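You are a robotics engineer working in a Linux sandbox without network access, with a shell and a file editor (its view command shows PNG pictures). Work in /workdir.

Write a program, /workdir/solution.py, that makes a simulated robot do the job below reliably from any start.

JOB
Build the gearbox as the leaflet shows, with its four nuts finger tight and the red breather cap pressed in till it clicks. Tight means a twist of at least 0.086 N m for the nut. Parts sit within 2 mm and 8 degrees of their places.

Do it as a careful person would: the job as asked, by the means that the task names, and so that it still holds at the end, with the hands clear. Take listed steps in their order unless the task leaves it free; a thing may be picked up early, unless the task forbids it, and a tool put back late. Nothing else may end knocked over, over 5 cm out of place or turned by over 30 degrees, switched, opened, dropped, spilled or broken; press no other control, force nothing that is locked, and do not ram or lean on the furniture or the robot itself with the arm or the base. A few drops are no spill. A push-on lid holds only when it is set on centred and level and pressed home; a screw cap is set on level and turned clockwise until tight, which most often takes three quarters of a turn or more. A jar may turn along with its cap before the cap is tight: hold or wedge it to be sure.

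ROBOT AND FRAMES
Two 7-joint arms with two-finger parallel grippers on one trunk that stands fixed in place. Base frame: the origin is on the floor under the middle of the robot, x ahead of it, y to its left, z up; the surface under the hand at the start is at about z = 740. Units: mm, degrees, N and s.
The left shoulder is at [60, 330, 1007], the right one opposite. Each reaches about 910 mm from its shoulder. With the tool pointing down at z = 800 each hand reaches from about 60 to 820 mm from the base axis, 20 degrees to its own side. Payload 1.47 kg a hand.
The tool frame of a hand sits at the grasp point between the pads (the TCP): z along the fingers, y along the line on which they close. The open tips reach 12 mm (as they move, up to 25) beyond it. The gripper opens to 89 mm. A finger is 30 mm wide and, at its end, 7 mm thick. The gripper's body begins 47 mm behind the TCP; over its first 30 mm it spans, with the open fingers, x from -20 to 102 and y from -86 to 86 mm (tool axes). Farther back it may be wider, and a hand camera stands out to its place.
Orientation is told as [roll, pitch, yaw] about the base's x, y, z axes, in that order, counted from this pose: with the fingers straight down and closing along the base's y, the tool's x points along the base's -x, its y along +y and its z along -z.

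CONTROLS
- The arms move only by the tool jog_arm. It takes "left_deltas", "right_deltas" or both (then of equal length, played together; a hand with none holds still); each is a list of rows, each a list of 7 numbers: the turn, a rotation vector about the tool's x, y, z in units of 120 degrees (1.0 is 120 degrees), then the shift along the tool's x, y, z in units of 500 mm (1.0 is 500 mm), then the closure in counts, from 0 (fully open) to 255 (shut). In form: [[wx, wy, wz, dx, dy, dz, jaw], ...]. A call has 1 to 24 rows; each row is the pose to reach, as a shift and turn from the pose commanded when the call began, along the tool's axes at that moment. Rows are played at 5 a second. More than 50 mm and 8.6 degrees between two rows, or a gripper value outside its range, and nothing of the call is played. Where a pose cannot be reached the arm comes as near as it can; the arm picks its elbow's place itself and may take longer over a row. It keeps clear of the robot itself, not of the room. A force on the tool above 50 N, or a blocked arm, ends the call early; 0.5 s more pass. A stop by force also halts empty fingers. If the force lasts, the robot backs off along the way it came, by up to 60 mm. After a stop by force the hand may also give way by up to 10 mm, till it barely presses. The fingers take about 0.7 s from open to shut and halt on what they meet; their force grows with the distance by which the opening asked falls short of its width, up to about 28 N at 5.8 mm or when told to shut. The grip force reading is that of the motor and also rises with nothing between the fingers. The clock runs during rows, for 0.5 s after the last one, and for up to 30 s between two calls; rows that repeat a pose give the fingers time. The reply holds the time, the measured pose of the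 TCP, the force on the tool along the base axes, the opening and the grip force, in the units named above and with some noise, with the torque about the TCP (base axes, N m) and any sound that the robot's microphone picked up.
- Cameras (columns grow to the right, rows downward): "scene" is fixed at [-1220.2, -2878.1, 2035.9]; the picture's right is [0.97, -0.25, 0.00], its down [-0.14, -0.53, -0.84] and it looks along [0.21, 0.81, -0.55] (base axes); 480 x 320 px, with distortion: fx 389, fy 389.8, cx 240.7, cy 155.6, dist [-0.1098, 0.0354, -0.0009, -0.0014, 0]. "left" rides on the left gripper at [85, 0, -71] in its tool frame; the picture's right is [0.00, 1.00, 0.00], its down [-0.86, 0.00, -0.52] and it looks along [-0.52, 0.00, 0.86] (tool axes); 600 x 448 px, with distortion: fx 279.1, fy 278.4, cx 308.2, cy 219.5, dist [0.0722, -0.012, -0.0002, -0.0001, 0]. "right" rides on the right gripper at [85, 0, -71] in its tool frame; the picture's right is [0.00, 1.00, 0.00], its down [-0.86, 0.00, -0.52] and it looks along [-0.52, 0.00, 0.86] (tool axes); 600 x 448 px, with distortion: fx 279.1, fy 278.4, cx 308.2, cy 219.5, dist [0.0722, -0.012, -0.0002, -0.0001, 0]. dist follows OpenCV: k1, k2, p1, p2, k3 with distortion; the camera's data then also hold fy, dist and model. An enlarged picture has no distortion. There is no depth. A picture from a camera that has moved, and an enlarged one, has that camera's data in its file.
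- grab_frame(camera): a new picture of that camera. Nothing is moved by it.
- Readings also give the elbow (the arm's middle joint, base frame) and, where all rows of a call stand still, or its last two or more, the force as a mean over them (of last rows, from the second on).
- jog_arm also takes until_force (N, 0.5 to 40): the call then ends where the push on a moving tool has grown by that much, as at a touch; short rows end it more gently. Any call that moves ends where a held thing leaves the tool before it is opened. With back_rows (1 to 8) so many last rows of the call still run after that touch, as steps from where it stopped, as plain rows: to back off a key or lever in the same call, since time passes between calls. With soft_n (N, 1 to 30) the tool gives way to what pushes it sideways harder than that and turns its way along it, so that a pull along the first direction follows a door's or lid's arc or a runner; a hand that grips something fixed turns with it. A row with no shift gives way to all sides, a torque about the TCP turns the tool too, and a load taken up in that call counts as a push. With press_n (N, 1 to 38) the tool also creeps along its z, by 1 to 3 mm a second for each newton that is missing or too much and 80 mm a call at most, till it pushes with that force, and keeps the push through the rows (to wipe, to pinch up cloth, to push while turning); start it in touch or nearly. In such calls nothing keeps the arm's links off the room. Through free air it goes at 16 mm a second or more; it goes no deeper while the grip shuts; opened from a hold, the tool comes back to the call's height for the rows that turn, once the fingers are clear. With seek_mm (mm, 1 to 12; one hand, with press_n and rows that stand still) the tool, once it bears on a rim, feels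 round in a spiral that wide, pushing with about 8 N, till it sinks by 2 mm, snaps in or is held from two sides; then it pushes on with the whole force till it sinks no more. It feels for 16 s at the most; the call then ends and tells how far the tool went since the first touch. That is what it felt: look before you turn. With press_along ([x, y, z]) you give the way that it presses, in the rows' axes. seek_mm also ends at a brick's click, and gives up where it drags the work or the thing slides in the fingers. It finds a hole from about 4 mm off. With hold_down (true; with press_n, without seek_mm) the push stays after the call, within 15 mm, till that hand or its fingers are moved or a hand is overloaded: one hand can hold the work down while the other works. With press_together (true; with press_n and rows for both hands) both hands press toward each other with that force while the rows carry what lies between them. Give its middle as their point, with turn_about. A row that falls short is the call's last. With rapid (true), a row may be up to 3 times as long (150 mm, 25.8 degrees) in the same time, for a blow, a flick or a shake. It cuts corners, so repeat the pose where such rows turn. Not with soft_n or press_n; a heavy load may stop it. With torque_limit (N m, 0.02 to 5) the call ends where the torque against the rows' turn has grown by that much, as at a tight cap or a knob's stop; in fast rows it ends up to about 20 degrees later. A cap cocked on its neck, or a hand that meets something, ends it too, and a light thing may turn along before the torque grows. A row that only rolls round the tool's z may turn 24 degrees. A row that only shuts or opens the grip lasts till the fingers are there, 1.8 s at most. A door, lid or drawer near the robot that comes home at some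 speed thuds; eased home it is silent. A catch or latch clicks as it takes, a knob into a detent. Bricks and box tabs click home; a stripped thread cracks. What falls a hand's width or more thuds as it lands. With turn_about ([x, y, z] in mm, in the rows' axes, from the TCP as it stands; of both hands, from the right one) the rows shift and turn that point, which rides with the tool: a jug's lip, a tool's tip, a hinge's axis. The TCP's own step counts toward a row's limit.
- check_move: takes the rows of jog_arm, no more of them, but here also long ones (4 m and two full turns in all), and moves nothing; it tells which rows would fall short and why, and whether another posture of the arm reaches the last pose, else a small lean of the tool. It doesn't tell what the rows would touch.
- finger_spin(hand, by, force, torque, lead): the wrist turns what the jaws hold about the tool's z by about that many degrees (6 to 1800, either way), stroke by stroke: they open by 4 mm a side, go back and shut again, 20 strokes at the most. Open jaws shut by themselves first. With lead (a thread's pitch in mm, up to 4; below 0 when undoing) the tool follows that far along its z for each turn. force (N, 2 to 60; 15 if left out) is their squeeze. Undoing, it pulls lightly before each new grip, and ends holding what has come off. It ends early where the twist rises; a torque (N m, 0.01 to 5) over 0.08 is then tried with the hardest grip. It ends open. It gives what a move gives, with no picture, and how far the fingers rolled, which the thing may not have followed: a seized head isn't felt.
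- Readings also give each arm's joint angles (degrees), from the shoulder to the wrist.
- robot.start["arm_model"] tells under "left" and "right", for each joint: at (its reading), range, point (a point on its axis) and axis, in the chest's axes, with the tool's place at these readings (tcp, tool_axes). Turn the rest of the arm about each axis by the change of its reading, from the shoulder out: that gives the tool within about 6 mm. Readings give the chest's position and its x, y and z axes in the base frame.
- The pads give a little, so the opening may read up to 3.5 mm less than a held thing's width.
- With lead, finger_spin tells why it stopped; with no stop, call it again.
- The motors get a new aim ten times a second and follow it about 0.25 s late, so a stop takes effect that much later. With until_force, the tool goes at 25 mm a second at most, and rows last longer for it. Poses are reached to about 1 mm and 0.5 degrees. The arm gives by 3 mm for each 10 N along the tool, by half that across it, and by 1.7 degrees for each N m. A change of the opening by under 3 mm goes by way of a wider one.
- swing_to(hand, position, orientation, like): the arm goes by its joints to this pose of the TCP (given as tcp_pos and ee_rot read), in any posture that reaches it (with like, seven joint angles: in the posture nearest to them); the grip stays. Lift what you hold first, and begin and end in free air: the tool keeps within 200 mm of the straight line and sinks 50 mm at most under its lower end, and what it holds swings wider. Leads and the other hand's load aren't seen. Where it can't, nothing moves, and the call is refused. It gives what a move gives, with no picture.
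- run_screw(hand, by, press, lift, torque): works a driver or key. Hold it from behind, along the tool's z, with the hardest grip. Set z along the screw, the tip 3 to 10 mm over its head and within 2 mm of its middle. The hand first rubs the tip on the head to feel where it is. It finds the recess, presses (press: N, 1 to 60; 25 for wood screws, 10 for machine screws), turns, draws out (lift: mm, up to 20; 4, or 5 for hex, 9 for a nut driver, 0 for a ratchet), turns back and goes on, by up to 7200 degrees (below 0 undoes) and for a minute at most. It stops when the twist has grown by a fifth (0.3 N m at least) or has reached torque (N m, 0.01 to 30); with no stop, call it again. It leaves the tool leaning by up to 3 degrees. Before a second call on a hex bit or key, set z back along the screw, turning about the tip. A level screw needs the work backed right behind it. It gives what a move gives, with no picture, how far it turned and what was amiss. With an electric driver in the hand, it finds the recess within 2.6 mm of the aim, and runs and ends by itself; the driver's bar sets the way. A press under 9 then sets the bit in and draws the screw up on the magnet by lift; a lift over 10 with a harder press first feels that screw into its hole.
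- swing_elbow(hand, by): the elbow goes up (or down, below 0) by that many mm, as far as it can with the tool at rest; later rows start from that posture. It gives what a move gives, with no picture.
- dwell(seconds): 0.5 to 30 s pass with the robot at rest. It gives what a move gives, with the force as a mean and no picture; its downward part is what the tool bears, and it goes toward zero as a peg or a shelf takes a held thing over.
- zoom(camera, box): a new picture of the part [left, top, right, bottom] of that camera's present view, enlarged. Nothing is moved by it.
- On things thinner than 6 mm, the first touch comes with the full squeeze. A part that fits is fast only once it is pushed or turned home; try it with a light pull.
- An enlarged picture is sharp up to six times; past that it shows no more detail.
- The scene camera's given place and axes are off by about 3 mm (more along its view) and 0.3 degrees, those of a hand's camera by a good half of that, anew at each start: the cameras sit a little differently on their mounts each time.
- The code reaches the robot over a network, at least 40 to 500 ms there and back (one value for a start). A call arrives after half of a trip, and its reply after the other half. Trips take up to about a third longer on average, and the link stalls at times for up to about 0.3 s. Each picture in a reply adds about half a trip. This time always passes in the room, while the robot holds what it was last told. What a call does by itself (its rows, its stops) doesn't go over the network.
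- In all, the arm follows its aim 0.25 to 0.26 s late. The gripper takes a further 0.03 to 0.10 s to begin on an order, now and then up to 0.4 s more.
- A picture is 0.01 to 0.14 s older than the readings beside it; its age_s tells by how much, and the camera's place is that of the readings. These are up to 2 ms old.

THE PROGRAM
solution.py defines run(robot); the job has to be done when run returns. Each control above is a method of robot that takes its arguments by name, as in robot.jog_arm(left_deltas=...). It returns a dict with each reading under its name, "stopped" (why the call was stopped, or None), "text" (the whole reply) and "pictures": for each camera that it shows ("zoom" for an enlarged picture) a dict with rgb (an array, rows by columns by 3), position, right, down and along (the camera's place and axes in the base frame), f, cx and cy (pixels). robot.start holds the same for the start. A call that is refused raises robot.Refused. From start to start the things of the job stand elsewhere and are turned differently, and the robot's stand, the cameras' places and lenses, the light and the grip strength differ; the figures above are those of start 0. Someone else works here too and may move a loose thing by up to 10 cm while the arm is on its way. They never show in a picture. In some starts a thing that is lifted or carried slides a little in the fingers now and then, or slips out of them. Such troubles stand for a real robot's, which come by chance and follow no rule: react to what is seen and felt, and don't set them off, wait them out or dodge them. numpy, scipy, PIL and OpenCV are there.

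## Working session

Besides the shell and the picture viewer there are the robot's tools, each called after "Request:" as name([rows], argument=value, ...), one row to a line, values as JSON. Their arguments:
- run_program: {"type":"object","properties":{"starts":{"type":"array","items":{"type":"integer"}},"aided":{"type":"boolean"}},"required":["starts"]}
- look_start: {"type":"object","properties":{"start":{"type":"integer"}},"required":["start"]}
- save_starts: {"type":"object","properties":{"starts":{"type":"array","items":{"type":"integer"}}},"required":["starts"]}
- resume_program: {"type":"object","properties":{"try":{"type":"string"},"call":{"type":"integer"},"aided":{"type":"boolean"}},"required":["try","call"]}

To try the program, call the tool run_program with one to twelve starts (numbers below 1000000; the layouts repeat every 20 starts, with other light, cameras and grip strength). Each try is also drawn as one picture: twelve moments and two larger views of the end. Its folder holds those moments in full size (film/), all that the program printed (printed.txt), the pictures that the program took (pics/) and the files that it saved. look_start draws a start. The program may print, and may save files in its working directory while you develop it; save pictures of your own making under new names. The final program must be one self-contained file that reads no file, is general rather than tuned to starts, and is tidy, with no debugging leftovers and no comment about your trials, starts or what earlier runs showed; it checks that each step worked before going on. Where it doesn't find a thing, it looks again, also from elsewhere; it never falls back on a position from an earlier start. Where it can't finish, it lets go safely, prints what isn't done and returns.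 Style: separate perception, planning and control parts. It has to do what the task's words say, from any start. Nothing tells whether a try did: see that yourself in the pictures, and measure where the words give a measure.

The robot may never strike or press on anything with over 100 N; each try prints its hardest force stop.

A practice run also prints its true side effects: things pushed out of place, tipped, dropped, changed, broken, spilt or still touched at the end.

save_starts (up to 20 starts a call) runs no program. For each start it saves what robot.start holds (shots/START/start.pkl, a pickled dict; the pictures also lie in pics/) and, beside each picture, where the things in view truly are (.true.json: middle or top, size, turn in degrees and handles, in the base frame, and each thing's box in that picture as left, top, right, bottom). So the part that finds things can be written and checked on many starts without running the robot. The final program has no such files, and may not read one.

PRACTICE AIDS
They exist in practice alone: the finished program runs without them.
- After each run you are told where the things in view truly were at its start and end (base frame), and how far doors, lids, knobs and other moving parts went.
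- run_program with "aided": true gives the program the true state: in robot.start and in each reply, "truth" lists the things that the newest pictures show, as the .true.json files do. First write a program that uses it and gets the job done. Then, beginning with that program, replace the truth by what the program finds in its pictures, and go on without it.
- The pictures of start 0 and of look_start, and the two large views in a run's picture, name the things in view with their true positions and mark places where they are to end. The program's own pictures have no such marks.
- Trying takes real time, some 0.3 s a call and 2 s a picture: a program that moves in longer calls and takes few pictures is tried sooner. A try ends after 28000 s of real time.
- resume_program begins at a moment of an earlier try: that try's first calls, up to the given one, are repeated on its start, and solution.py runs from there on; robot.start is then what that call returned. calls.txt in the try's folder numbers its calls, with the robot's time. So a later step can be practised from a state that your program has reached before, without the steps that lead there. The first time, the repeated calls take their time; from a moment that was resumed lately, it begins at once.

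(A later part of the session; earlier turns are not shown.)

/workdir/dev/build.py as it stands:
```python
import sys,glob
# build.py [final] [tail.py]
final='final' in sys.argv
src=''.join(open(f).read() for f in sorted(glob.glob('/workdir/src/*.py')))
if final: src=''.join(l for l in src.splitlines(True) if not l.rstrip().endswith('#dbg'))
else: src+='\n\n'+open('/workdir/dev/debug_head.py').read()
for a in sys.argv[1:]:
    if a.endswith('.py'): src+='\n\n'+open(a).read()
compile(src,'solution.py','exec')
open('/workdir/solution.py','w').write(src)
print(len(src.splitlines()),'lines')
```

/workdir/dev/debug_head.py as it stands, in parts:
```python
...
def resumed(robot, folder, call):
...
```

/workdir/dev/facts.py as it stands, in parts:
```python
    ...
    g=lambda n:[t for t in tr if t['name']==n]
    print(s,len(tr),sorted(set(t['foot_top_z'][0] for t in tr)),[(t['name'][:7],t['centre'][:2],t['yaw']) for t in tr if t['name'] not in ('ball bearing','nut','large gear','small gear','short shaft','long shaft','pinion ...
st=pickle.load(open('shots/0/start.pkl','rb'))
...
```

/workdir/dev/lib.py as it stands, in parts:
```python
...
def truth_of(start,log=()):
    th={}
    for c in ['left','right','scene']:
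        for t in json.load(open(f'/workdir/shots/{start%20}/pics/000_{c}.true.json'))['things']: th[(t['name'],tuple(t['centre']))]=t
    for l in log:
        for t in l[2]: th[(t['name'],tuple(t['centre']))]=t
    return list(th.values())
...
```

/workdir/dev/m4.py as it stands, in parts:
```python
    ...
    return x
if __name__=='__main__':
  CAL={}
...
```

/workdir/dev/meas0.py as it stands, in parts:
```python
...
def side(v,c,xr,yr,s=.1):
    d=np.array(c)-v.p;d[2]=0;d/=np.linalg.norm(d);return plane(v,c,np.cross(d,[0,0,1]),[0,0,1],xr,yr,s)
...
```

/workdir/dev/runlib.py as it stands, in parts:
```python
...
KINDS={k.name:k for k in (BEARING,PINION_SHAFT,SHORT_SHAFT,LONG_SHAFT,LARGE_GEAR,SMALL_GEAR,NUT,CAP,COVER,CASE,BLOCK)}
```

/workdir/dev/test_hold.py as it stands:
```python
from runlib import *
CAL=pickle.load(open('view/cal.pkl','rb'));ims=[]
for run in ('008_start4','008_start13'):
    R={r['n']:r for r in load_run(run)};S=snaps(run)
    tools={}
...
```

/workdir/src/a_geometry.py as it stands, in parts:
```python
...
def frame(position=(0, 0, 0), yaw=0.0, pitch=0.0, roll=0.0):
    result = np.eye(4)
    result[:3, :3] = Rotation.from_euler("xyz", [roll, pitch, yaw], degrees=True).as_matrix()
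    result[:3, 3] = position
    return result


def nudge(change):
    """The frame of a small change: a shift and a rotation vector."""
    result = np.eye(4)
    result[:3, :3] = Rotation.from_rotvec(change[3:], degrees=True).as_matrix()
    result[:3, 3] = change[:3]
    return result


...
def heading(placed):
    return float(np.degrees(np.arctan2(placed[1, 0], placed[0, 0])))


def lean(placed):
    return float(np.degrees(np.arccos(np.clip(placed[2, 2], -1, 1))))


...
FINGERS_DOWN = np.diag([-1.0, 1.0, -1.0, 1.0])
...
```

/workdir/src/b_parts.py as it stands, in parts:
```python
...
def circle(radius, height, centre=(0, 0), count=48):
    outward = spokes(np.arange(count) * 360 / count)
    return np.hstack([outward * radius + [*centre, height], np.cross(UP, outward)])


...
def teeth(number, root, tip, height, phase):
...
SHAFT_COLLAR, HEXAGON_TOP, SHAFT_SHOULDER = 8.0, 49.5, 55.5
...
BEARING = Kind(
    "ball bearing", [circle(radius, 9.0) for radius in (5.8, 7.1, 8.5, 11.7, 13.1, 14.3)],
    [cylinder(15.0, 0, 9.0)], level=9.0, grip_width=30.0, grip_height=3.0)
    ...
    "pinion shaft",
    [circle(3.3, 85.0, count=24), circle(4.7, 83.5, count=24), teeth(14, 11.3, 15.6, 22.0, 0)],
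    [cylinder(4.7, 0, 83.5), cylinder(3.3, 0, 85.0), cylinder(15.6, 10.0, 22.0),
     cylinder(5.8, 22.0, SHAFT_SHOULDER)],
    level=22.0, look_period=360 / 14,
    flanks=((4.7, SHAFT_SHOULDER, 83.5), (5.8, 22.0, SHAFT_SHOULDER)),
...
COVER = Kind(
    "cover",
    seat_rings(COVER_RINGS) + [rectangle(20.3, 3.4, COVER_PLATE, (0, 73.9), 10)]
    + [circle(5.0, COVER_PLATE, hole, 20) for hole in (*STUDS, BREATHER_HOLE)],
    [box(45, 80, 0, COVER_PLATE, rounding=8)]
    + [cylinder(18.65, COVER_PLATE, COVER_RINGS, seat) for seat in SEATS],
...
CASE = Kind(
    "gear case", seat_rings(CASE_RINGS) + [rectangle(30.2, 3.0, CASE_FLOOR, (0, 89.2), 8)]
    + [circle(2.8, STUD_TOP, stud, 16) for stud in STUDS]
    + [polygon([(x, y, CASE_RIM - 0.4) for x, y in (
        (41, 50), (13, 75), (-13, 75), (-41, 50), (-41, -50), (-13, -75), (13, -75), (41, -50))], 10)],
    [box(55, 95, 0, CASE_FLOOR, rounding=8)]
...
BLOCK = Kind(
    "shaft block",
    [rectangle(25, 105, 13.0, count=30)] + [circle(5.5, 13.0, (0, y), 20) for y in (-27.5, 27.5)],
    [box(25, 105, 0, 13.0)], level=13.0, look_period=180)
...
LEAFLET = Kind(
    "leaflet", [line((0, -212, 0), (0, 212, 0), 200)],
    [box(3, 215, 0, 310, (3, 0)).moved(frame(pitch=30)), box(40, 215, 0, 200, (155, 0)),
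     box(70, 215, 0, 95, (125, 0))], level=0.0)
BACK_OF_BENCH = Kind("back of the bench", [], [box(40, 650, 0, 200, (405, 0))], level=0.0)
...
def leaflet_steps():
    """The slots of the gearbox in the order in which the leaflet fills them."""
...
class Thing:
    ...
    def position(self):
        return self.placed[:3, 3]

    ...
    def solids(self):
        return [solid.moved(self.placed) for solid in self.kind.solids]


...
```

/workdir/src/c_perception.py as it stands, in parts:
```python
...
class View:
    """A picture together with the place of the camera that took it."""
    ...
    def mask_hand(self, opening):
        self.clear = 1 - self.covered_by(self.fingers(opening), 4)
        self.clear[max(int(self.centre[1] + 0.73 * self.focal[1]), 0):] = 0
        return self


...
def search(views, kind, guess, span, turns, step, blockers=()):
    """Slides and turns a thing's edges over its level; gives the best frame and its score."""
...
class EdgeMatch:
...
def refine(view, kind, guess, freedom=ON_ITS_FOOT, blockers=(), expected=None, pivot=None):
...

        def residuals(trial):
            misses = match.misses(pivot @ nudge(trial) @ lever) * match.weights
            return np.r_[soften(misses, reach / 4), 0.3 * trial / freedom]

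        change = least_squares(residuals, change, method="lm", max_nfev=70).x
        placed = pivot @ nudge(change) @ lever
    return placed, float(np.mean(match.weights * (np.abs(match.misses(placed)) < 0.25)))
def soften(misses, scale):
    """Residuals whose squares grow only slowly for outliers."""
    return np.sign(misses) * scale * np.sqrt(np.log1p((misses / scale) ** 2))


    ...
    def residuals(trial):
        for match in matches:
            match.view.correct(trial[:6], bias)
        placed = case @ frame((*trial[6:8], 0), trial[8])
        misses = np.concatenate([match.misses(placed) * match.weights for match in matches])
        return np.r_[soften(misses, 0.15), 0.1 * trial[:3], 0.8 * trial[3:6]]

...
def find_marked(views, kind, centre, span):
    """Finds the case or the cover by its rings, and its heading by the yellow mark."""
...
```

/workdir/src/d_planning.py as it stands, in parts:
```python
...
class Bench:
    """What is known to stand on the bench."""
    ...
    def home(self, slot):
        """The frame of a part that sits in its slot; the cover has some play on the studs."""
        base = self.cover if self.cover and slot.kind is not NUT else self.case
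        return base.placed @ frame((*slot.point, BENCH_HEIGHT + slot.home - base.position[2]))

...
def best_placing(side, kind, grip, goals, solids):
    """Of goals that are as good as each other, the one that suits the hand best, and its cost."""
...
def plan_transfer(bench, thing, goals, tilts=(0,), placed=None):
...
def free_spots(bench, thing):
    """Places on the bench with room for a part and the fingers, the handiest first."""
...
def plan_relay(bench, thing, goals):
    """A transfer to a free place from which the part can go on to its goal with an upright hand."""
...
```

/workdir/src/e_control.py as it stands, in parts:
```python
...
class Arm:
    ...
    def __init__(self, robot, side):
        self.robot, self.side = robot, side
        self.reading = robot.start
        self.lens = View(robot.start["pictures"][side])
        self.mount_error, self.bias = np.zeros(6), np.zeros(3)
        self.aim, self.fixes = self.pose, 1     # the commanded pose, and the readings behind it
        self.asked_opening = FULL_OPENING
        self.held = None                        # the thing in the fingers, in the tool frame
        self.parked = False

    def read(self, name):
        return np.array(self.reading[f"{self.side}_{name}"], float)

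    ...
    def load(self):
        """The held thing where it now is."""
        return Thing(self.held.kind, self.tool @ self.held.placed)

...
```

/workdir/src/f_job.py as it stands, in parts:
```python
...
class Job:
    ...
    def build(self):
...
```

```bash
    R={r['n']:r for r in load_run(run)};S=snaps(run)
    tools={}
    for l in open(f'runs/{run}/replies.txt'):
        m=re.search(r'tcp_pos: (\[.*?\]) \| ee_rot: (\[.*?\])',l)
        if m: tools[int(l.split()[0])]=tool_frame(np.r_[eval(m[1]),eval(m[2])])
    G=[int(l[1:].split()[0]) for l in open(f'runs/{run}/log.txt') if 'gripped' in l]
    for n,s in S.items():
        if s[1]=='inspect':last=s
        if s[1]!='hold':continue
        g=max(x for x in G if x<n);k=KINDS[s[2]]
        rel=np.linalg.inv(tools[g-1])@last[3];rel[0,3]+=.4
        rel[1,3]-=apply(rel,(*(SEATS[1] if k is COVER else (0,0)),k.grip_height))[1]
        v=View(picture(R[n]),*CAL[run,R[n]['side']]);t=time.time()
        print(n,k.name[:8],end=' ');pl,fit=locate_held(v,Thing(k,rel))
        if 'shaft' in k.name: ims.append(draw(v,k,v.tool@pl,(255*(v.rgb/255)**.5).astype(np.uint8),blockers=v.fingers(k.grip_width+.8))[:,150:450])
print(time.time()-t)
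sheet(ims,6,'a')
EOF
python3 dev/test_hold.py
```

```text
60 ball bea    held [-0.24 -0.16  0.02  0.01  0.28 -0.  ] 0.9057167768478394 [-0.86 -0.16  0.65 -0.01  0.04 -0.04] 0.9098401665687561
77 ball bea    held [0.24 0.27 0.03 0.02 0.37 0.02] 0.8754886388778687 [-0.36  0.31  0.69  0.07  0.09  0.03] 0.9045674800872803
93 ball bea    held [ 0.  0.  0.  0. -0.  0.] 0.6048263907432556 [-0.57  0.31  1.01  0.05 -0.02  0.05] 0.8937639594078064
110 pinion s    held [-0.02 -0.    0.01 -0.06 -0.05 -0.33] 0.6023331880569458 [-0.64 -0.03 -1.28 -0.51 -3.57 -1.56] 0.7633818984031677
126 short sh    held [ 0.04 -0.03 -0.    0.1  -0.01 -0.06] 0.6001461744308472 [ 0.34 -0.18 -0.07  0.38 -0.21  0.98] 0.710469126701355
142 long sha    held [ 0.09 -0.11 -0.01 -0.1  -0.03  0.54] 0.6327251195907593 [ 0.46 -0.22 -0.35 -0.01 -0.34  1.94] 0.7145009636878967
160 large ge    held [-0.  0.  0. -0.  0.  0.] 0.7918832302093506 [-0.91  0.19  0.76 -0.11  0.38  0.08] 0.843389093875885
178 small ge    held [-0.17 -0.1   0.01  0.02  0.06  0.29] 0.8493134379386902 [-1.56  0.03  1.48 -0.02 -0.21 -0.28] 0.8616124987602234
196 large ge    held [ 0.03  0.05  0.01 -0.02  0.18  0.01] 0.7436046004295349 [-0.91  0.41  1.07  0.27  0.05  0.48] 0.858686625957489
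213 cover    held [ 0.15 -0.18  0.01 -0.15 -0.44 -0.27] 0.6440559029579163 [ 0.15 -0.31  0.15 -0.45 -0.77 -0.33] 0.7993185520172119
231 ball bea    held [ 0.18  0.2   0.03  0.01  0.64 -0.01] 0.8385508060455322 [-0.76  0.32  1.03  0.11  0.49  0.06] 0.8848340511322021
247 ball bea    held [ 0. -0.  0.  0.  0. -0.] 0.5024536848068237 [-0.11  0.3   0.75  0.01 -0.    0.  ] 0.8911423087120056
265 ball bea    held [0.46 0.18 0.02 0.02 0.47 0.03] 0.7745147347450256 [-0.36  0.29  0.96 -0.07  0.05  0.04] 0.8732784390449524
281 nut    held [ 0.1   0.19  0.   -0.04 -0.05  0.52] 0.8039792776107788 [-0.11  0.32  0.26 -0.08 -0.35  0.06] 0.8499271273612976
300 nut    held [ 0.2  -0.    0.   -0.01  0.04 -0.52] 0.5328682065010071 [ 0.34  0.31  0.16  0.02 -0.62 -0.46] 0.9033000469207764
59 ball bea    held [-0. -0. -0.  0. -0.  0.] 0.7351364493370056 [-0.87 -0.2   0.73 -0.03  0.09  0.03] 0.8712372779846191
75 ball bea    held [ 0.03 -0.17  0.03 -0.02  0.41  0.03] 0.8747422099113464 [-0.64 -0.2   0.73 -0.01  0.1   0.06] 0.8981225490570068
91 ball bea    held [ 0.17 -0.18  0.03 -0.03  0.34  0.03] 0.8966076374053955 [-0.25 -0.2   0.47 -0.08  0.2   0.12] 0.8928626179695129
107 pinion s    held [ 0.06 -0.19  0.01 -0.19 -0.12  0.19] 0.650368869304657 [-0.82 -0.29  0.48 -0.13 -0.23  0.28] 0.6870955228805542
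124 short sh    held [-0.12 -0.09 -0.   -0.32 -0.11 -0.58] 0.7076792120933533 [ 0.68 -0.06 -1.05 -0.39 -0.41 -0.46] 0.7111188769340515
142 long sha    held [ 0.09 -0.12  0.01  0.36 -0.06  0.47] 0.750746488571167 [ 0.02 -0.14  0.1   0.42  0.01  0.85] 0.7323516011238098
158 large ge    held [ 0.02 -0.16 -0.03  0.03  0.15  0.26] 0.8424645662307739 [-0.85 -0.28  0.63 -0.15  0.52  0.23] 0.8445867896080017
174 small ge    held [ 0.  0.  0.  0. -0.  0.] 0.4841058850288391 [-1.35 -0.03  1.95 -0.03  0.18  0.25] 0.7520374655723572
195 large ge    held [-0. -0. -0.  0. -0. -0.] 0.7407249212265015 [ 0.49 -0.17 -0.14  0.    0.27 -0.01] 0.8259338736534119
212 cover    held [ 0.08 -0.33  0.04 -0.1   0.23  0.23] 0.7433485984802246 [-0.42 -0.3   0.66 -0.13 -0.21  0.33] 0.7833721041679382
228 ball bea    held [ 0.08 -0.18  0.03 -0.02  0.37 -0.01] 0.8796767592430115 [-0.57 -0.19  0.76  0.04 -0.02 -0.09] 0.903458297252655
244 ball bea    held [ 0.01 -0.18  0.03 -0.01  0.41  0.01] 0.8775806427001953 [-0.61 -0.2   0.72 -0.01  0.17 -0.03] 0.8949892520904541
265 ball bea    held [-0.48 -0.17  0.02 -0.03  0.23 -0.03] 0.8463313579559326 [-0.91 -0.19  0.45 -0.03  0.1  -0.07] 0.8919969201087952
281 nut    held [ 0.45 -0.06  0.01  0.02  0.1  -0.54] 0.6951574683189392 [ 0.32 -0.2   0.32  0.01  0.09  0.85] 0.8071862459182739
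0.6144249439239502
```

View /workdir/view/a.png

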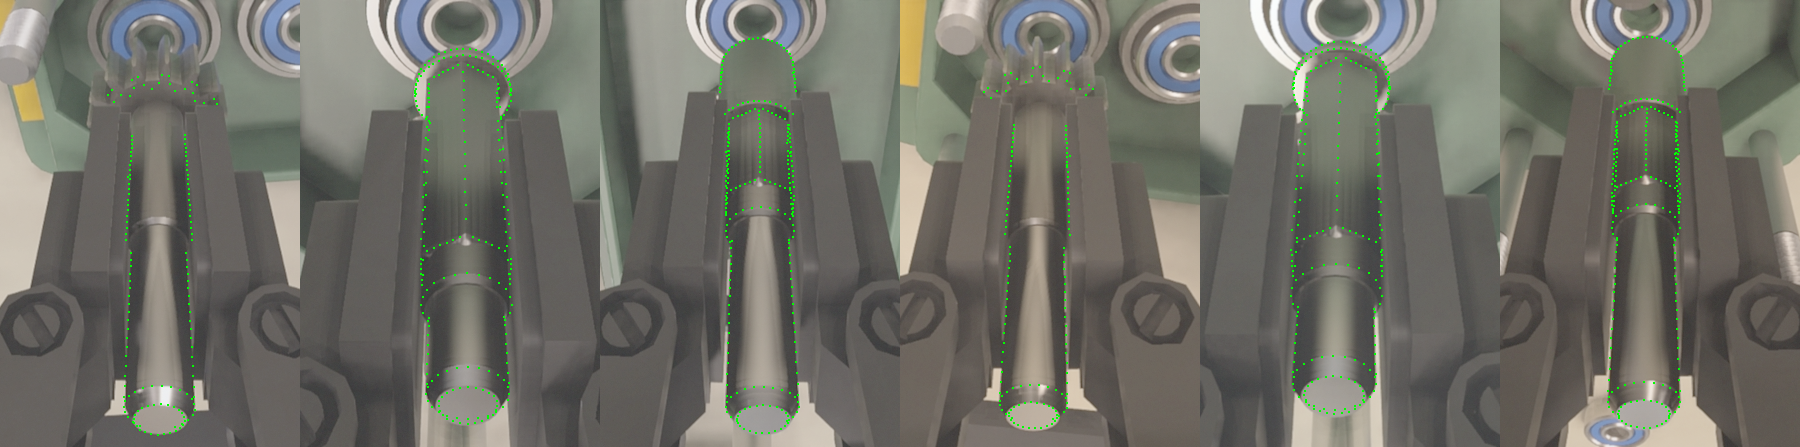

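```bash
cd /workdir && python3 - <<'EOF'
p='src/c_perception.py';s=open(p).read()
s=s.replace('''        def residuals(trial):
            misses = match.misses(pivot @ nudge(trial) @ lever) * match.weights
            return np.r_[soften(misses, reach / 4), 0.3 * trial / freedom]

        change = least_squares(residuals, change, method="lm", max_nfev=70).x
''','''        def residuals(step):
            misses = match.misses(pivot @ nudge(change + step) @ lever) * match.weights
            return np.r_[soften(misses, reach / 4), 0.3 * (change + step) / freedom]

        change = change + least_squares(residuals, np.zeros(6), method="lm", max_nfev=70).x
''')
open(p,'w').write(s)
p='src/b_parts.py';s=open(p).read()
s=s.replace("(5.8, 7.1, 8.5, 11.7, 13.1, 14.3)","(5.75, 7.05, 8.45, 11.6, 13.0, 14.2)")
s=s.replace("""    [circle(3.3, 85.0, count=24), circle(4.7, 83.5, count=24), teeth(14, 11.3, 15.6, 22.0, 0)],
""","""    [circle(3.3, 85.0, count=24), circle(4.7, 83.5, count=24),
     circle(5.7, SHAFT_SHOULDER - 0.5, count=24), teeth(14, 11.3, 15.6, 22.0, 0),
     teeth(14, 11.3, 15.6, 10.0, 0)],
""")
open(p,'w').write(s)
EOF
python3 dev/test_hold.py | awk 'NR<=15' | sed -E 's/(0\.[0-9]{2})[0-9]{5,}/\1/g'
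cat > dev/test_plan.py <<'EOF'
import lib
from runlib import *
lib.note=lambda *a:None
def layout(st):
    f=f'/workdir/view/layout{st}.pkl'
    if not os.path.exists(f):
        s=pickle.load(open(f'/workdir/shots/{st}/start.pkl','rb'));vs=[View(s['pictures'][c]).mask_hand(89) for c in('left','right')]
        case=find_marked(vs,CASE,(500,20),170);c=np.round(case.position[:2]/50)*50 if case else (500,0)
        o=frame((*c,740));lf,sc=search(vs,LEAFLET,o@frame((230,0,0)),190,np.arange(-32,32.1,.6),2.)
        pickle.dump((o,lf),open(f,'wb'))
    o,lf=pickle.load(open(f,'rb'))
    b=Bench(Thing(CASE,o));b.furniture=[Thing(LEAFLET,lf),Thing(BACK_OF_BENCH,o)]
    for t in truth_of(st):
        k=KINDS.get(t['name'].replace('gearbox ',''))
        if k and k not in(CASE,BLOCK): b.loose.append(Thing(k,frame((*t['centre'][:2],t['foot_top_z'][0]),t['yaw']+(90 if k is COVER else 0))))
    return b
if __name__=='__main__':
  for st in map(int,sys.argv[1:]) if sys.argv[1:] else range(20):
    b=layout(st);out=[];t=time.time()
    for slot in leaflet_steps():
        th=next((x for x in b.loose if x.kind is slot.kind),None)
        if th is None: th=Thing(slot.kind,frame());th.placed=free_spots(b,th)[0];b.loose.append(th)
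        goals=b.goals(slot);plan=plan_transfer(b,th,goals);tag=''
        if not plan:
            plan=plan_relay(b,th,goals)
            if plan:
                tag=f'<{plan.side[0]}{lean(th.placed@plan.grip@FINGERS_DOWN):.0f}deg,{plan.cost:.0f}>';th.placed=best_placing(plan.side,th.kind,plan.grip,plan.goals,b.solids(th))[0];plan=plan_transfer(b,th,goals)
        b.loose.remove(th)
        out.append(tag+(f'{plan.side[0]}{plan.cost:.0f}' if plan else f'FAIL {slot.name} {th.position}'))
        th.placed=frame(b.home(slot)[:3,3],heading(best_placing(plan.side,th.kind,plan.grip,goals,b.solids())[0] if plan else goals[0]));b.fitted[slot]=th
    print(st,b.origin[:2,3],b.furniture[0].position[:2].round(),' '.join(out),round(time.time()-t))
EOF
python3 dev/test_plan.py
```

```text
60 ball bea    held [-0.23 -0.17 -0.   -0.    0.01 -0.02] 0.89 [-0.25 -0.17  0.02 -0.   -0.01 -0.04] 0.91
77 ball bea    held [0.28 0.3  0.   0.03 0.02 0.02] 0.89 [0.23 0.3  0.05 0.07 0.01 0.03] 0.90
93 ball bea    held [0.34 0.3  0.02 0.03 0.12 0.02] 0.88 [ 0.06  0.3   0.33  0.07 -0.07  0.05] 0.89
110 pinion s    held [ 0.15 -0.13  0.01 -0.31 -0.21 -0.31] 0.73 [ 0.05 -0.06 -0.02 -0.45 -0.49 -0.59] 0.75
126 short sh    held [ 0.29 -0.17  0.01  0.33 -0.17  0.71] 0.72 [ 0.31 -0.17 -0.03  0.38 -0.22  1.04] 0.71
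142 long sha    held [ 0.15 -0.21 -0.   -0.   -0.02  1.09] 0.70 [ 0.46 -0.22 -0.33 -0.01 -0.3   2.01] 0.70
160 large ge    held [ 0.04  0.27 -0.02  0.04  0.16  0.11] 0.83 [-0.91  0.19  0.76 -0.11  0.38  0.08] 0.84
178 small ge    held [-0.16 -0.1   0.01  0.03  0.07  0.25] 0.83 [-1.56  0.03  1.48 -0.02 -0.21 -0.28] 0.86
196 large ge    held [ 0.25  0.32 -0.    0.09  0.03  0.35] 0.78 [-0.91  0.41  1.07  0.27  0.05  0.48] 0.85
213 cover    held [ 0.26 -0.3  -0.01 -0.26 -0.57 -0.36] 0.79 [ 0.15 -0.31  0.15 -0.45 -0.77 -0.33] 0.79
231 ball bea    held [ 0.17  0.3   0.03  0.04  0.43 -0.  ] 0.86 [-0.1   0.31  0.32  0.13  0.46  0.06] 0.88
247 ball bea    held [0.57 0.29 0.01 0.01 0.01 0.  ] 0.90 [ 0.52  0.29  0.06  0.03 -0.05  0.  ] 0.90
265 ball bea    held [ 0.51  0.27  0.02 -0.04  0.15  0.01] 0.87 [ 0.25  0.28  0.3  -0.07  0.01  0.03] 0.86
281 nut    held [ 0.1   0.32  0.01 -0.03 -0.06  0.14] 0.84 [-0.17  0.32  0.32 -0.07 -0.34  0.1 ] 0.85
300 nut    held [ 0.44  0.31  0.01  0.   -0.13 -0.26] 0.88 [ 0.34  0.31  0.16  0.02 -0.62 -0.46] 0.90
0 [550.  50.] [750. -18.] r80 r15 r20 l5 l5 l5 <r16deg,10>l12 <r8deg,8>l11 r12 l7 r37 r32 r31 l24 l45 r24 l39 l59 11
1 [550.  50.] [782. 122.] r79 r15 r21 l5 l4 l5 r13 r12 r11 l6 l38 <r8deg,8>l31 r32 l41 l42 r25 l39 l59 11
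2 [550.  -0.] [790. -92.] r79 r14 r19 l6 l5 l5 l12 r11 r11 l16 r38 r32 r33 r23 r56 r25 l39 r59 9
3 [550. 100.] [790. 140.] r80 l13 r20 l5 l4 l5 l14 r14 <l8deg,8>l11 l6 r38 l32 r32 l33 l43 l24 l38 l59 10
4 [500.  50.] [658.   0.] r79 l12 r19 l6 l4 l5 r12 l10 r11 l10 r36 r31 <r16deg,15>l31 r23 r42 r24 l39 l58 11
5 [450.   0.] [684.  -6.] r78 l12 r19 l5 l4 r5 r12 r11 r17 <l0deg,4>r12 r36 r30 r31 l24 r40 r23 r41 l58 11
6 [600.   0.] [844. -96.] l82 r14 r20 l6 l5 l6 r15 l12 r14 l9 r38 r32 r31 r25 l52 r26 l39 r60 9
7 [550.  50.] [792. -38.] r79 r13 r20 l6 l4 l5 r13 l11 r15 l11 r37 r32 <r8deg,9>l31 r26 l43 <l16deg,11>r25 l39 l59 11
8 [500. -50.] [714. -10.] r78 r12 r19 l7 l5 l5 r11 r12 r11 <l0deg,4>r11 r36 r32 r31 r23 l40 r25 l40 r58 10
9 [400. -50.] [ 628. -126.] r77 l12 l19 r6 l4 l5 r11 r11 r10 l6 l35 l30 l30 r43 r40 r24 r41 l58 10
10 [400.  50.] [612. 106.] r78 r13 r18 l5 l4 l5 r11 r11 r12 l6 r35 r30 r30 l22 r42 l24 l40 r58 10
11 [ 450. -100.] [ 690. -130.] r78 r12 r19 l6 r4 r5 r12 r10 r10 l8 r36 r30 r31 l23 r41 r29 r42 l59 10
12 [550. -50.] [790. -18.] r78 r12 r21 l7 l5 l6 r12 r10 r11 l13 r36 l31 r31 l45 r41 r27 l40 r59 11
13 [400. -50.] [612.  58.] r78 r12 r19 r6 l4 r6 r11 r10 l11 r15 r35 l30 l30 r22 r53 r24 r50 l58 10
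14 [ 500. -100.] [ 728. -102.] r78 r13 r18 r6 r5 l6 r12 r10 <r8deg,8>r11 l6 r36 r31 r30 r21 r40 r27 r45 r58 11
15 [600. -50.] [ 844. -144.] r79 r13 r19 l7 l6 l7 <r16deg,11>r13 r12 r12 l16 r37 r31 r31 r22 r44 r28 l40 r59 11
16 [ 450. -100.] [ 676. -116.] r77 r12 r18 l6 r4 l5 r12 r10 r10 l6 r35 r30 r34 r21 r40 r25 l41 l59 9
17 [600. 100.] [794. 166.] <r0deg,5>l79 <r0deg,4>l13 <r24deg,12>r21 l6 l5 l6 <r16deg,10>l12 l14 r14 l7 l38 l31 l31 r24 l45 r26 l38 l59 14
18 [500. 100.] [740. 106.] l79 r13 r19 l5 l4 l4 l13 r12 r13 l6 r36 l31 l31 l25 <r0deg,6>l42 r24 l38 l58 14
19 [ 450. -100.] [618. -74.] r78 r12 r18 l6 r4 r6 r15 r10 r11 <l0deg,4>r11 r36 r31 l31 r21 r39 l25 l41 l58 10
```

```bash
cd /workdir
python3 dev/build.py
```

```text
1612 lines
```

Request:
run_program(starts=[20,21,25,28,29,31,35,37])

```text
start 20: the program ran to its end; ended at 1557 s after 715 calls; force stops 0; side effects: none; picture: runs/009_start20/film.png
truly, at the start (base frame, mm): ball bearing middle [647.0, -216.0, 744.0], turned 9.0 degrees; ball bearing middle [632.0, -80.0, 744.0], turned -167.0 degrees; ball bearing middle [459.0, -100.0, 744.0], turned -138.0 degrees; ball bearing middle [570.0, -125.0, 744.0], turned -53.0 degrees; ball bearing middle [588.0, -420.0, 744.0], turned -32.0 degrees; ball bearing middle [481.0, -191.0, 744.0], turned -95.0 degrees; pinion shaft middle [361.0, 238.0, 782.0], turned 67.0 degrees; short shaft middle [433.0, 145.0, 779.0], turned -94.0 degrees; long shaft middle [446.0, 310.0, 787.0], turned -94.0 degrees; large gear middle [785.0, -308.0, 750.0], turned 35.0 degrees; small gear middle [690.0, -6.0, 750.0], turned 174.0 degrees; large gear middle [531.0, -333.0, 750.0], turned 146.0 degrees; gearbox cover middle [657.0,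 401.0, 763.0], turned -110.0 degrees; nut middle [429.0, 73.0, 746.0], turned -173.0 degrees; nut middle [640.0, 9.0, 746.0], turned 50.0 degrees; nut middle [379.0, -331.0, 746.0], turned -11.0 degrees
truly, at the end (base frame, mm): ball bearing middle [549.0, 100.0, 751.0], turned -168.0 degrees; ball bearing middle [549.0, 16.0, 808.0], turned -10.0 degrees; ball bearing middle [549.0, 58.0, 808.0], turned 8.0 degrees; pinion shaft middle [549.0, 100.0, 789.0], turned 96.0 degrees; long shaft middle [549.0, 16.0, 789.0], turned -150.0 degrees; gearbox cover middle [549.0, 52.0, 789.0], turned -90.0 degrees; breather cap middle [580.0, 38.0, 808.0], turned 63.0 degrees; shaft block middle [439.0, 228.0, 746.0], turned -95.0 degrees
lower output bearing: the ball bearing slipped out of the fingers
small gear: the left arm fell short of its pose
output large gear: the right arm fell short of its pose

start 21: the program crashed; ended at 469 s after 198 calls; force stops 0; side effects: none; picture: runs/009_start21/film.png
truly, at the start (base frame, mm): ball bearing middle [426.0, -76.0, 744.0], turned 143.0 degrees; ball bearing middle [682.0, -162.0, 744.0], turned 123.0 degrees; ball bearing middle [620.0, -100.0, 744.0], turned 48.0 degrees; ball bearing middle [696.0, 69.0, 744.0], turned 67.0 degrees; ball bearing middle [707.0, -63.0, 744.0], turned -72.0 degrees; ball bearing middle [538.0, -111.0, 744.0], turned -94.0 degrees; pinion shaft middle [355.0, 195.0, 782.0], turned 165.0 degrees; short shaft middle [420.0, 215.0, 779.0], turned -98.0 degrees; long shaft middle [443.0, 378.0, 787.0], turned -98.0 degrees; large gear middle [563.0, -194.0, 750.0], turned -167.0 degrees; small gear middle [624.0, -264.0, 750.0], turned -177.0 degrees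; large gear middle [400.0, -361.0, 750.0], turned -34.0 degrees; gearbox cover middle [577.0, 270.0, 763.0], turned -83.0 degrees; nut middle [704.0, 236.0, 746.0], turned 95.0 degrees; nut middle [441.0, -19.0, 746.0], turned 175.0 degrees; nut middle [490.0, -119.0, 746.0], turned 63.0 degrees
truly, at the end (base frame, mm): ball bearing middle [549.0, 53.0, 751.0], turned 67.0 degrees; ball bearing middle [548.0, 11.0, 751.0], turned -34.0 degrees; pinion shaft middle [550.0, 94.0, 789.0], turned -91.0 degrees; short shaft middle [549.0, 53.0, 782.0], turned -151.0 degrees; long shaft middle [380.0, 3.0, 782.0], turned -151.0 degrees; large gear middle [563.0, -194.0, 750.0], turned -167.0 degrees; large gear middle [400.0, -361.0, 750.0], turned -34.0 degrees; gearbox cover middle [577.0, 270.0, 763.0], turned -83.0 degrees; nut middle [704.0, 236.0, 746.0], turned 95.0 degrees; nut middle [554.0, -361.0, 746.0], turned 95.0 degrees; breather cap middle [690.0, 366.0, 751.0], turned -136.0 degrees; gear case middle [549.0, 47.0, 778.0], turned -91.0 degrees; shaft block middle [432.0, 297.0, 746.0], turned -98.0 degrees
long shaft: the long shaft would not go in
Traceback (most recent call last):
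  File "solution.py", line 1549, in build
    self.fit(slot)
    ~~~~~~~~^^^^^^
  File "solution.py", line 1514, in fit
    raise Setback(f"the {slot.name} would not go in")
<run_path>.Setback: the long shaft would not go in

During handling of the above exception, another exception occurred:

Traceback (most recent call last):
  File "solution.py", line 1562, in run
    Job(robot).build()
    ~~~~~~~~~~~~~~~~^^
  File "solution.py", line 1553, in build
    self.recover()
    ~~~~~~~~~~~~^^
  File "solution.py", line 1534, in recover
    self.put_down(arm, turned(free_spots(self.bench, arm.load)[0], 30))
    ~~~~~~~~~~~~~^^^^^^^^^^^^^^^^^^^^^^^^^^^^^^^^^^^^^^^^^^^^^^^^^^^^^^
  File "solution.py", line 1478, in put_down
    arm.feel_to(above(arm.bringing(spot), 20), 4)
    ~~~~~~~~~~~^^^^^^^^^^^^^^^^^^^^^^^^^^^^^^^^^^
  File "solution.py", line 1183, in feel_to
    return self.play([*poses, pose, pose], until_force=force)
           ~~~~~~~~~^^^^^^^^^^^^^^^^^^^^^^^^^^^^^^^^^^^^^^^^^
  File "solution.py", line 1148, in play
    raise Setback(f"the {name} slipped out of the fingers")
<run_path>.Setback: the long shaft slipped out of the fingers

start 25: the program ran to its end; ended at 518 s after 253 calls; force stops 0; side effects: none; picture: runs/009_start25/film.png
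truly, at the start (base frame, mm): ball bearing middle [328.0, -3.0, 744.0], turned -127.0 degrees; ball bearing middle [338.0, 87.0, 744.0], turned 85.0 degrees; ball bearing middle [525.0, -134.0, 744.0], turned -75.0 degrees; ball bearing middle [461.0, -147.0, 744.0], turned -20.0 degrees; ball bearing middle [348.0, -245.0, 744.0], turned -82.0 degrees; ball bearing middle [567.0, -322.0, 744.0], turned -71.0 degrees; pinion shaft middle [376.0, 292.0, 782.0], turned -3.0 degrees; short shaft middle [308.0, 180.0, 779.0], turned -80.0 degrees; large gear middle [318.0, -422.0, 750.0], turned 140.0 degrees; small gear middle [589.0, -92.0, 750.0], turned -96.0 degrees; large gear middle [708.0, -301.0, 750.0], turned 168.0 degrees; gearbox cover middle [613.0, 338.0, 763.0], turned 159.0 degrees; nut middle [586.0, 151.0, 746.0], turned -64.0 degrees; nut middle [481.0, -386.0, 746.0], turned 139.0 degrees; nut middle [346.0, -159.0, 746.0], turned -87.0 degrees; nut middle [585.0, -176.0, 746.0], turned 103.0 degrees
truly, at the end (base frame, mm): pinion shaft middle [455.0, 324.0, 752.0], turned -97.0 degrees; short shaft middle [308.0, 180.0, 779.0], turned -80.0 degrees; long shaft middle [280.0, 343.0, 787.0], turned -80.0 degrees; large gear middle [318.0, -422.0, 750.0], turned 140.0 degrees; gearbox cover middle [613.0, 338.0, 763.0], turned 159.0 degrees; nut middle [586.0, 151.0, 746.0], turned -64.0 degrees; nut middle [481.0, -386.0, 746.0], turned 139.0 degrees; breather cap middle [474.0, 353.0, 748.0], turned 114.0 degrees; shaft block middle [294.0, 262.0, 746.0], turned -80.0 degrees
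pinion shaft: the pinion shaft slipped out of the fingers
pinion shaft: no pinion shaft is in sight
pinion shaft: no pinion shaft is in sight
gave up at pinion shaft

start 28: the program ran to its end; ended at 1360 s after 594 calls; force stops 0; side effects: none; picture: runs/009_start28/film.png
truly, at the start (base frame, mm): ball bearing middle [485.0, -238.0, 744.0], turned -58.0 degrees; ball bearing middle [314.0, -24.0, 744.0], turned 129.0 degrees; ball bearing middle [399.0, -74.0, 744.0], turned -89.0 degrees; ball bearing middle [613.0, -501.0, 744.0], turned -78.0 degrees; ball bearing middle [664.0, -397.0, 744.0], turned 90.0 degrees; ball bearing middle [650.0, -293.0, 744.0], turned -30.0 degrees; pinion shaft middle [302.0, 275.0, 782.0], turned -3.0 degrees; short shaft middle [372.0, 99.0, 779.0], turned -93.0 degrees; long shaft middle [381.0, 264.0, 787.0], turned -93.0 degrees; large gear middle [360.0, -316.0, 750.0], turned 172.0 degrees; small gear middle [629.0, -82.0, 750.0], turned -82.0 degrees; large gear middle [423.0, -422.0, 750.0], turned 86.0 degrees; gearbox cover middle [530.0, 229.0, 763.0], turned 114.0 degrees; nut middle [591.0, -159.0, 746.0], turned -6.0 degrees; nut middle [587.0, 113.0, 746.0], turned 72.0 degrees; nut middle [524.0, -285.0, 746.0], turned -81.0 degrees
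truly, at the end (base frame, mm): ball bearing middle [500.0, -43.0, 808.0], turned -9.0 degrees; ball bearing middle [500.0, -85.0, 808.0], turned -152.0 degrees; pinion shaft middle [500.0, -1.0, 789.0], turned 38.0 degrees; short shaft middle [500.0, -43.0, 781.0], turned -89.0 degrees; long shaft middle [500.0, -85.0, 789.0], turned -150.0 degrees; gearbox cover middle [500.0, -49.0, 789.0], turned -90.0 degrees; nut middle [467.0, -117.0, 810.0], turned 28.0 degrees; breather cap middle [531.0, -64.0, 808.0], turned -119.0 degrees; shaft block middle [376.0, 181.0, 746.0], turned -93.0 degrees
lower input bearing: the fingers missed the ball bearing

start 29: the program ran to its end; ended at 588 s after 297 calls; force stops 0; side effects: none; picture: runs/009_start29/film.png
truly, at the start (base frame, mm): ball bearing middle [286.0, -59.0, 744.0], turned -128.0 degrees; ball bearing middle [274.0, -324.0, 744.0], turned -129.0 degrees; ball bearing middle [479.0, -405.0, 744.0], turned 153.0 degrees; pinion shaft middle [262.0, 43.0, 782.0], turned -94.0 degrees; short shaft middle [412.0, 142.0, 779.0], turned -77.0 degrees; long shaft middle [376.0, 303.0, 787.0], turned -77.0 degrees; large gear middle [363.0, -379.0, 750.0], turned -77.0 degrees; small gear middle [506.0, 28.0, 750.0], turned 134.0 degrees; large gear middle [518.0, -259.0, 750.0], turned 123.0 degrees; gearbox cover middle [569.0, 274.0, 763.0], turned -137.0 degrees; nut middle [335.0, -300.0, 746.0], turned 61.0 degrees; nut middle [327.0, -219.0, 746.0], turned 152.0 degrees; nut middle [525.0, -120.0, 746.0], turned 10.0 degrees; breather cap middle [471.0, 135.0, 751.0], turned 67.0 degrees; shaft block middle [394.0, 222.0, 746.0], turned -77.0 degrees; gear case middle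 [400.0, -50.0, 778.0], turned -90.0 degrees
truly, at the end (base frame, mm): ball bearing middle [229.0, -474.0, 744.0], turned 97.0 degrees; pinion shaft middle [400.0, -2.0, 789.0], turned 12.0 degrees; long shaft middle [379.0, 290.0, 796.0], turned -78.0 degrees; large gear middle [363.0, -379.0, 750.0], turned -77.0 degrees; small gear middle [506.0, 28.0, 750.0], turned 134.0 degrees; gearbox cover middle [569.0, 274.0, 763.0], turned -137.0 degrees; nut middle [212.0, -405.0, 746.0], turned -119.0 degrees; breather cap middle [471.0, 135.0, 751.0], turned 67.0 degrees; shaft block middle [394.0, 222.0, 746.0], turned -77.0 degrees
long shaft: the long shaft slipped out of the fingers
long shaft: the fingers missed the long shaft
long shaft: the fingers missed the long shaft
gave up at long shaft

start 31: the program ran to its end; ended at 1357 s after 636 calls; force stops 0; side effects: none; picture: runs/009_start31/film.png
truly, at the start (base frame, mm): ball bearing middle [369.0, -244.0, 744.0], turned 107.0 degrees; ball bearing middle [545.0, -396.0, 744.0], turned -66.0 degrees; ball bearing middle [590.0, -157.0, 744.0], turned 89.0 degrees; ball bearing middle [555.0, -248.0, 744.0], turned -113.0 degrees; ball bearing middle [622.0, -260.0, 744.0], turned 138.0 degrees; pinion shaft middle [504.0, 283.0, 782.0], turned -57.0 degrees; short shaft middle [294.0, -51.0, 779.0], turned -88.0 degrees; long shaft middle [290.0, 114.0, 787.0], turned -88.0 degrees; large gear middle [480.0, -319.0, 750.0], turned 153.0 degrees; small gear middle [290.0, -133.0, 750.0], turned 36.0 degrees; large gear middle [443.0, -469.0, 750.0], turned -43.0 degrees; gearbox cover middle [528.0, 113.0, 763.0], turned 35.0 degrees; nut middle [352.0, -4.0,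 746.0], turned 151.0 degrees; nut middle [547.0, -169.0, 746.0], turned -129.0 degrees; nut middle [334.0, -289.0, 746.0], turned 7.0 degrees; breather cap middle [615.0, 245.0, 751.0], turned -65.0 degrees
truly, at the end (base frame, mm): ball bearing middle [449.0, -136.0, 808.0], turned 103.0 degrees; ball bearing middle [449.0, -94.0, 808.0], turned 145.0 degrees; long shaft middle [449.0, -136.0, 789.0], turned -88.0 degrees; gearbox cover middle [449.0, -101.0, 789.0], turned -91.0 degrees; breather cap middle [480.0, -116.0, 808.0], turned -146.0 degrees; gear case middle [449.0, -101.0, 777.0], turned -90.0 degrees
lower input bearing: the fingers missed the ball bearing
upper input bearing: the ball bearing slipped out of the fingers

start 35: the program crashed; ended at 1129 s after 509 calls; force stops 0; side effects: wg nut0 is still touched; picture: runs/009_start35/film.png
truly, at the start (base frame, mm): ball bearing middle [588.0, -499.0, 744.0], turned -75.0 degrees; ball bearing middle [449.0, -41.0, 744.0], turned -54.0 degrees; ball bearing middle [423.0, -242.0, 744.0], turned 107.0 degrees; ball bearing middle [602.0, -253.0, 744.0], turned -39.0 degrees; ball bearing middle [453.0, -104.0, 744.0], turned -20.0 degrees; ball bearing middle [496.0, -411.0, 744.0], turned -137.0 degrees; pinion shaft middle [485.0, 82.0, 782.0], turned -117.0 degrees; short shaft middle [508.0, 160.0, 779.0], turned -89.0 degrees; long shaft middle [506.0, 325.0, 787.0], turned -89.0 degrees; large gear middle [752.0, -14.0, 750.0], turned -113.0 degrees; small gear middle [682.0, -284.0, 750.0], turned 46.0 degrees; large gear middle [626.0, -383.0, 750.0], turned 160.0 degrees; gearbox cover middle [677.0, 280.0, 763.0], turned 95.0 degrees; nut middle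 [541.0, -192.0, 746.0], turned -163.0 degrees; nut middle [724.0, -180.0, 746.0], turned -143.0 degrees; nut middle [685.0, -224.0, 746.0], turned 116.0 degrees
truly, at the end (base frame, mm): ball bearing middle [599.0, -2.0, 808.0], turned -4.0 degrees; ball bearing middle [599.0, -44.0, 808.0], turned 1.0 degrees; pinion shaft middle [599.0, -2.0, 789.0], turned -63.0 degrees; large gear middle [599.0, -86.0, 788.0], turned -38.0 degrees; gearbox cover middle [599.0, -49.0, 789.0], turned -90.0 degrees; nut middle [632.0, 18.0, 810.0], turned -95.0 degrees; nut middle [724.0, -180.0, 746.0], turned -143.0 degrees; nut middle [689.0, -129.0, 746.0], turned -111.0 degrees; breather cap middle [675.0, 97.0, 751.0], turned -90.0 degrees; gear case middle [599.0, -50.0, 777.0], turned -90.0 degrees; shaft block middle [507.0, 242.0, 746.0], turned -89.0 degrees; leaflet middle [938.0, -123.0, 873.0], turned -82.0 degrees
middle large gear: the large gear slipped out of the fingers
cover: the cover slipped out of the fingers
Traceback (most recent call last):
  File "solution.py", line 1562, in run
    Job(robot).build()
    ~~~~~~~~~~~~~~~~^^
  File "solution.py", line 1549, in build
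    self.fit(slot)
    ~~~~~~~~^^^^^^
  File "solution.py", line 1515, in fit
    if kind is NUT and not run_down(arm, arm.load.position - (arm.pose - arm.aim)[:3]):
                           ~~~~~~~~^^^^^^^^^^^^^^^^^^^^^^^^^^^^^^^^^^^^^^^^^^^^^^^^^^^
  File "solution.py", line 1270, in run_down
    free = arm.play(poses, rapid=True, torque_limit=0.1)
  File "solution.py", line 1136, in play
    self.reading = self.robot.jog_arm(**{f"{self.side}_deltas": rows}, **options)
                   ~~~~~~~~~~~~~~~~~~^^^^^^^^^^^^^^^^^^^^^^^^^^^^^^^^^^^^^^^^^^^^
  File "solution.py", line 1587, in call
    r = getattr(self._robot, name)(**k)
Refused: row 1 steps farther than a row can; nothing moved

start 37: the program crashed; ended at 46 s after 26 calls; force stops 0; side effects: none; picture: runs/009_start37/film.png
truly, at the start (base frame, mm): ball bearing middle [633.0, -152.0, 744.0], turned 80.0 degrees; ball bearing middle [586.0, -266.0, 744.0], turned 171.0 degrees; ball bearing middle [833.0, -180.0, 744.0], turned 171.0 degrees; ball bearing middle [439.0, -190.0, 744.0], turned 74.0 degrees; ball bearing middle [483.0, 119.0, 744.0], turned -126.0 degrees; ball bearing middle [454.0, 50.0, 744.0], turned 78.0 degrees; pinion shaft middle [507.0, 178.0, 782.0], turned -104.0 degrees; short shaft middle [458.0, 317.0, 779.0], turned -122.0 degrees; long shaft middle [547.0, 456.0, 787.0], turned -122.0 degrees; large gear middle [794.0, -266.0, 750.0], turned 26.0 degrees; small gear middle [577.0, -114.0, 750.0], turned 34.0 degrees; large gear middle [697.0, -284.0, 750.0], turned 49.0 degrees; gearbox cover middle [658.0, 441.0, 763.0], turned -83.0 degrees; nut middle [522.0, -95.0, 746.0], turned 164.0 degrees; nut middle [529.0, -134.0, 746.0],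 turned -19.0 degrees; nut middle [488.0, -206.0, 746.0], turned 122.0 degrees
truly, at the end (base frame, mm): ball bearing middle [633.0, -152.0, 744.0], turned 80.0 degrees; ball bearing middle [586.0, -266.0, 744.0], turned 171.0 degrees; ball bearing middle [483.0, 119.0, 744.0], turned -126.0 degrees; ball bearing middle [454.0, 50.0, 744.0], turned 78.0 degrees; pinion shaft middle [507.0, 178.0, 782.0], turned -104.0 degrees; short shaft middle [458.0, 317.0, 779.0], turned -122.0 degrees; long shaft middle [547.0, 456.0, 787.0], turned -122.0 degrees; large gear middle [794.0, -266.0, 750.0], turned 26.0 degrees; small gear middle [577.0, -114.0, 750.0], turned 34.0 degrees; large gear middle [697.0, -284.0, 750.0], turned 49.0 degrees; gearbox cover middle [658.0, 441.0, 763.0], turned -83.0 degrees; nut middle [522.0, -95.0, 746.0], turned 164.0 degrees; nut middle [529.0, -134.0, 746.0], turned -19.0 degrees; nut middle [671.0, -74.0, 746.0], turned 171.0 degrees; breather cap middle [416.0, 134.0, 751.0], turned 150.0 degrees; gear case middle [600.0, 100.0, 778.0], turned -90.0 degrees
Traceback (most recent call last):
  File "solution.py", line 1562, in run
    Job(robot).build()
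    ~~~~~~~~~~~~~~~~^^
  File "solution.py", line 1542, in build
    self.survey()
    ~~~~~~~~~~~^^
  File "solution.py", line 1332, in survey
    self.calibrate()
    ~~~~~~~~~~~~~~^^
  File "solution.py", line 1364, in calibrate
    arm.travel(np.r_[position, 0, 0, yaw], self.bench.solids())
    ~~~~~~~~~~^^^^^^^^^^^^^^^^^^^^^^^^^^^^^^^^^^^^^^^^^^^^^^^^^
  File "solution.py", line 1177, in travel
    self.move(*plan_route(self.aim, pose, self.shape, solids))
    ~~~~~~~~~^^^^^^^^^^^^^^^^^^^^^^^^^^^^^^^^^^^^^^^^^^^^^^^^^
  File "solution.py", line 1172, in move
    raise Setback(f"the {self.side} arm fell short of its pose")
<run_path>.Setback: the right arm fell short of its pose
```

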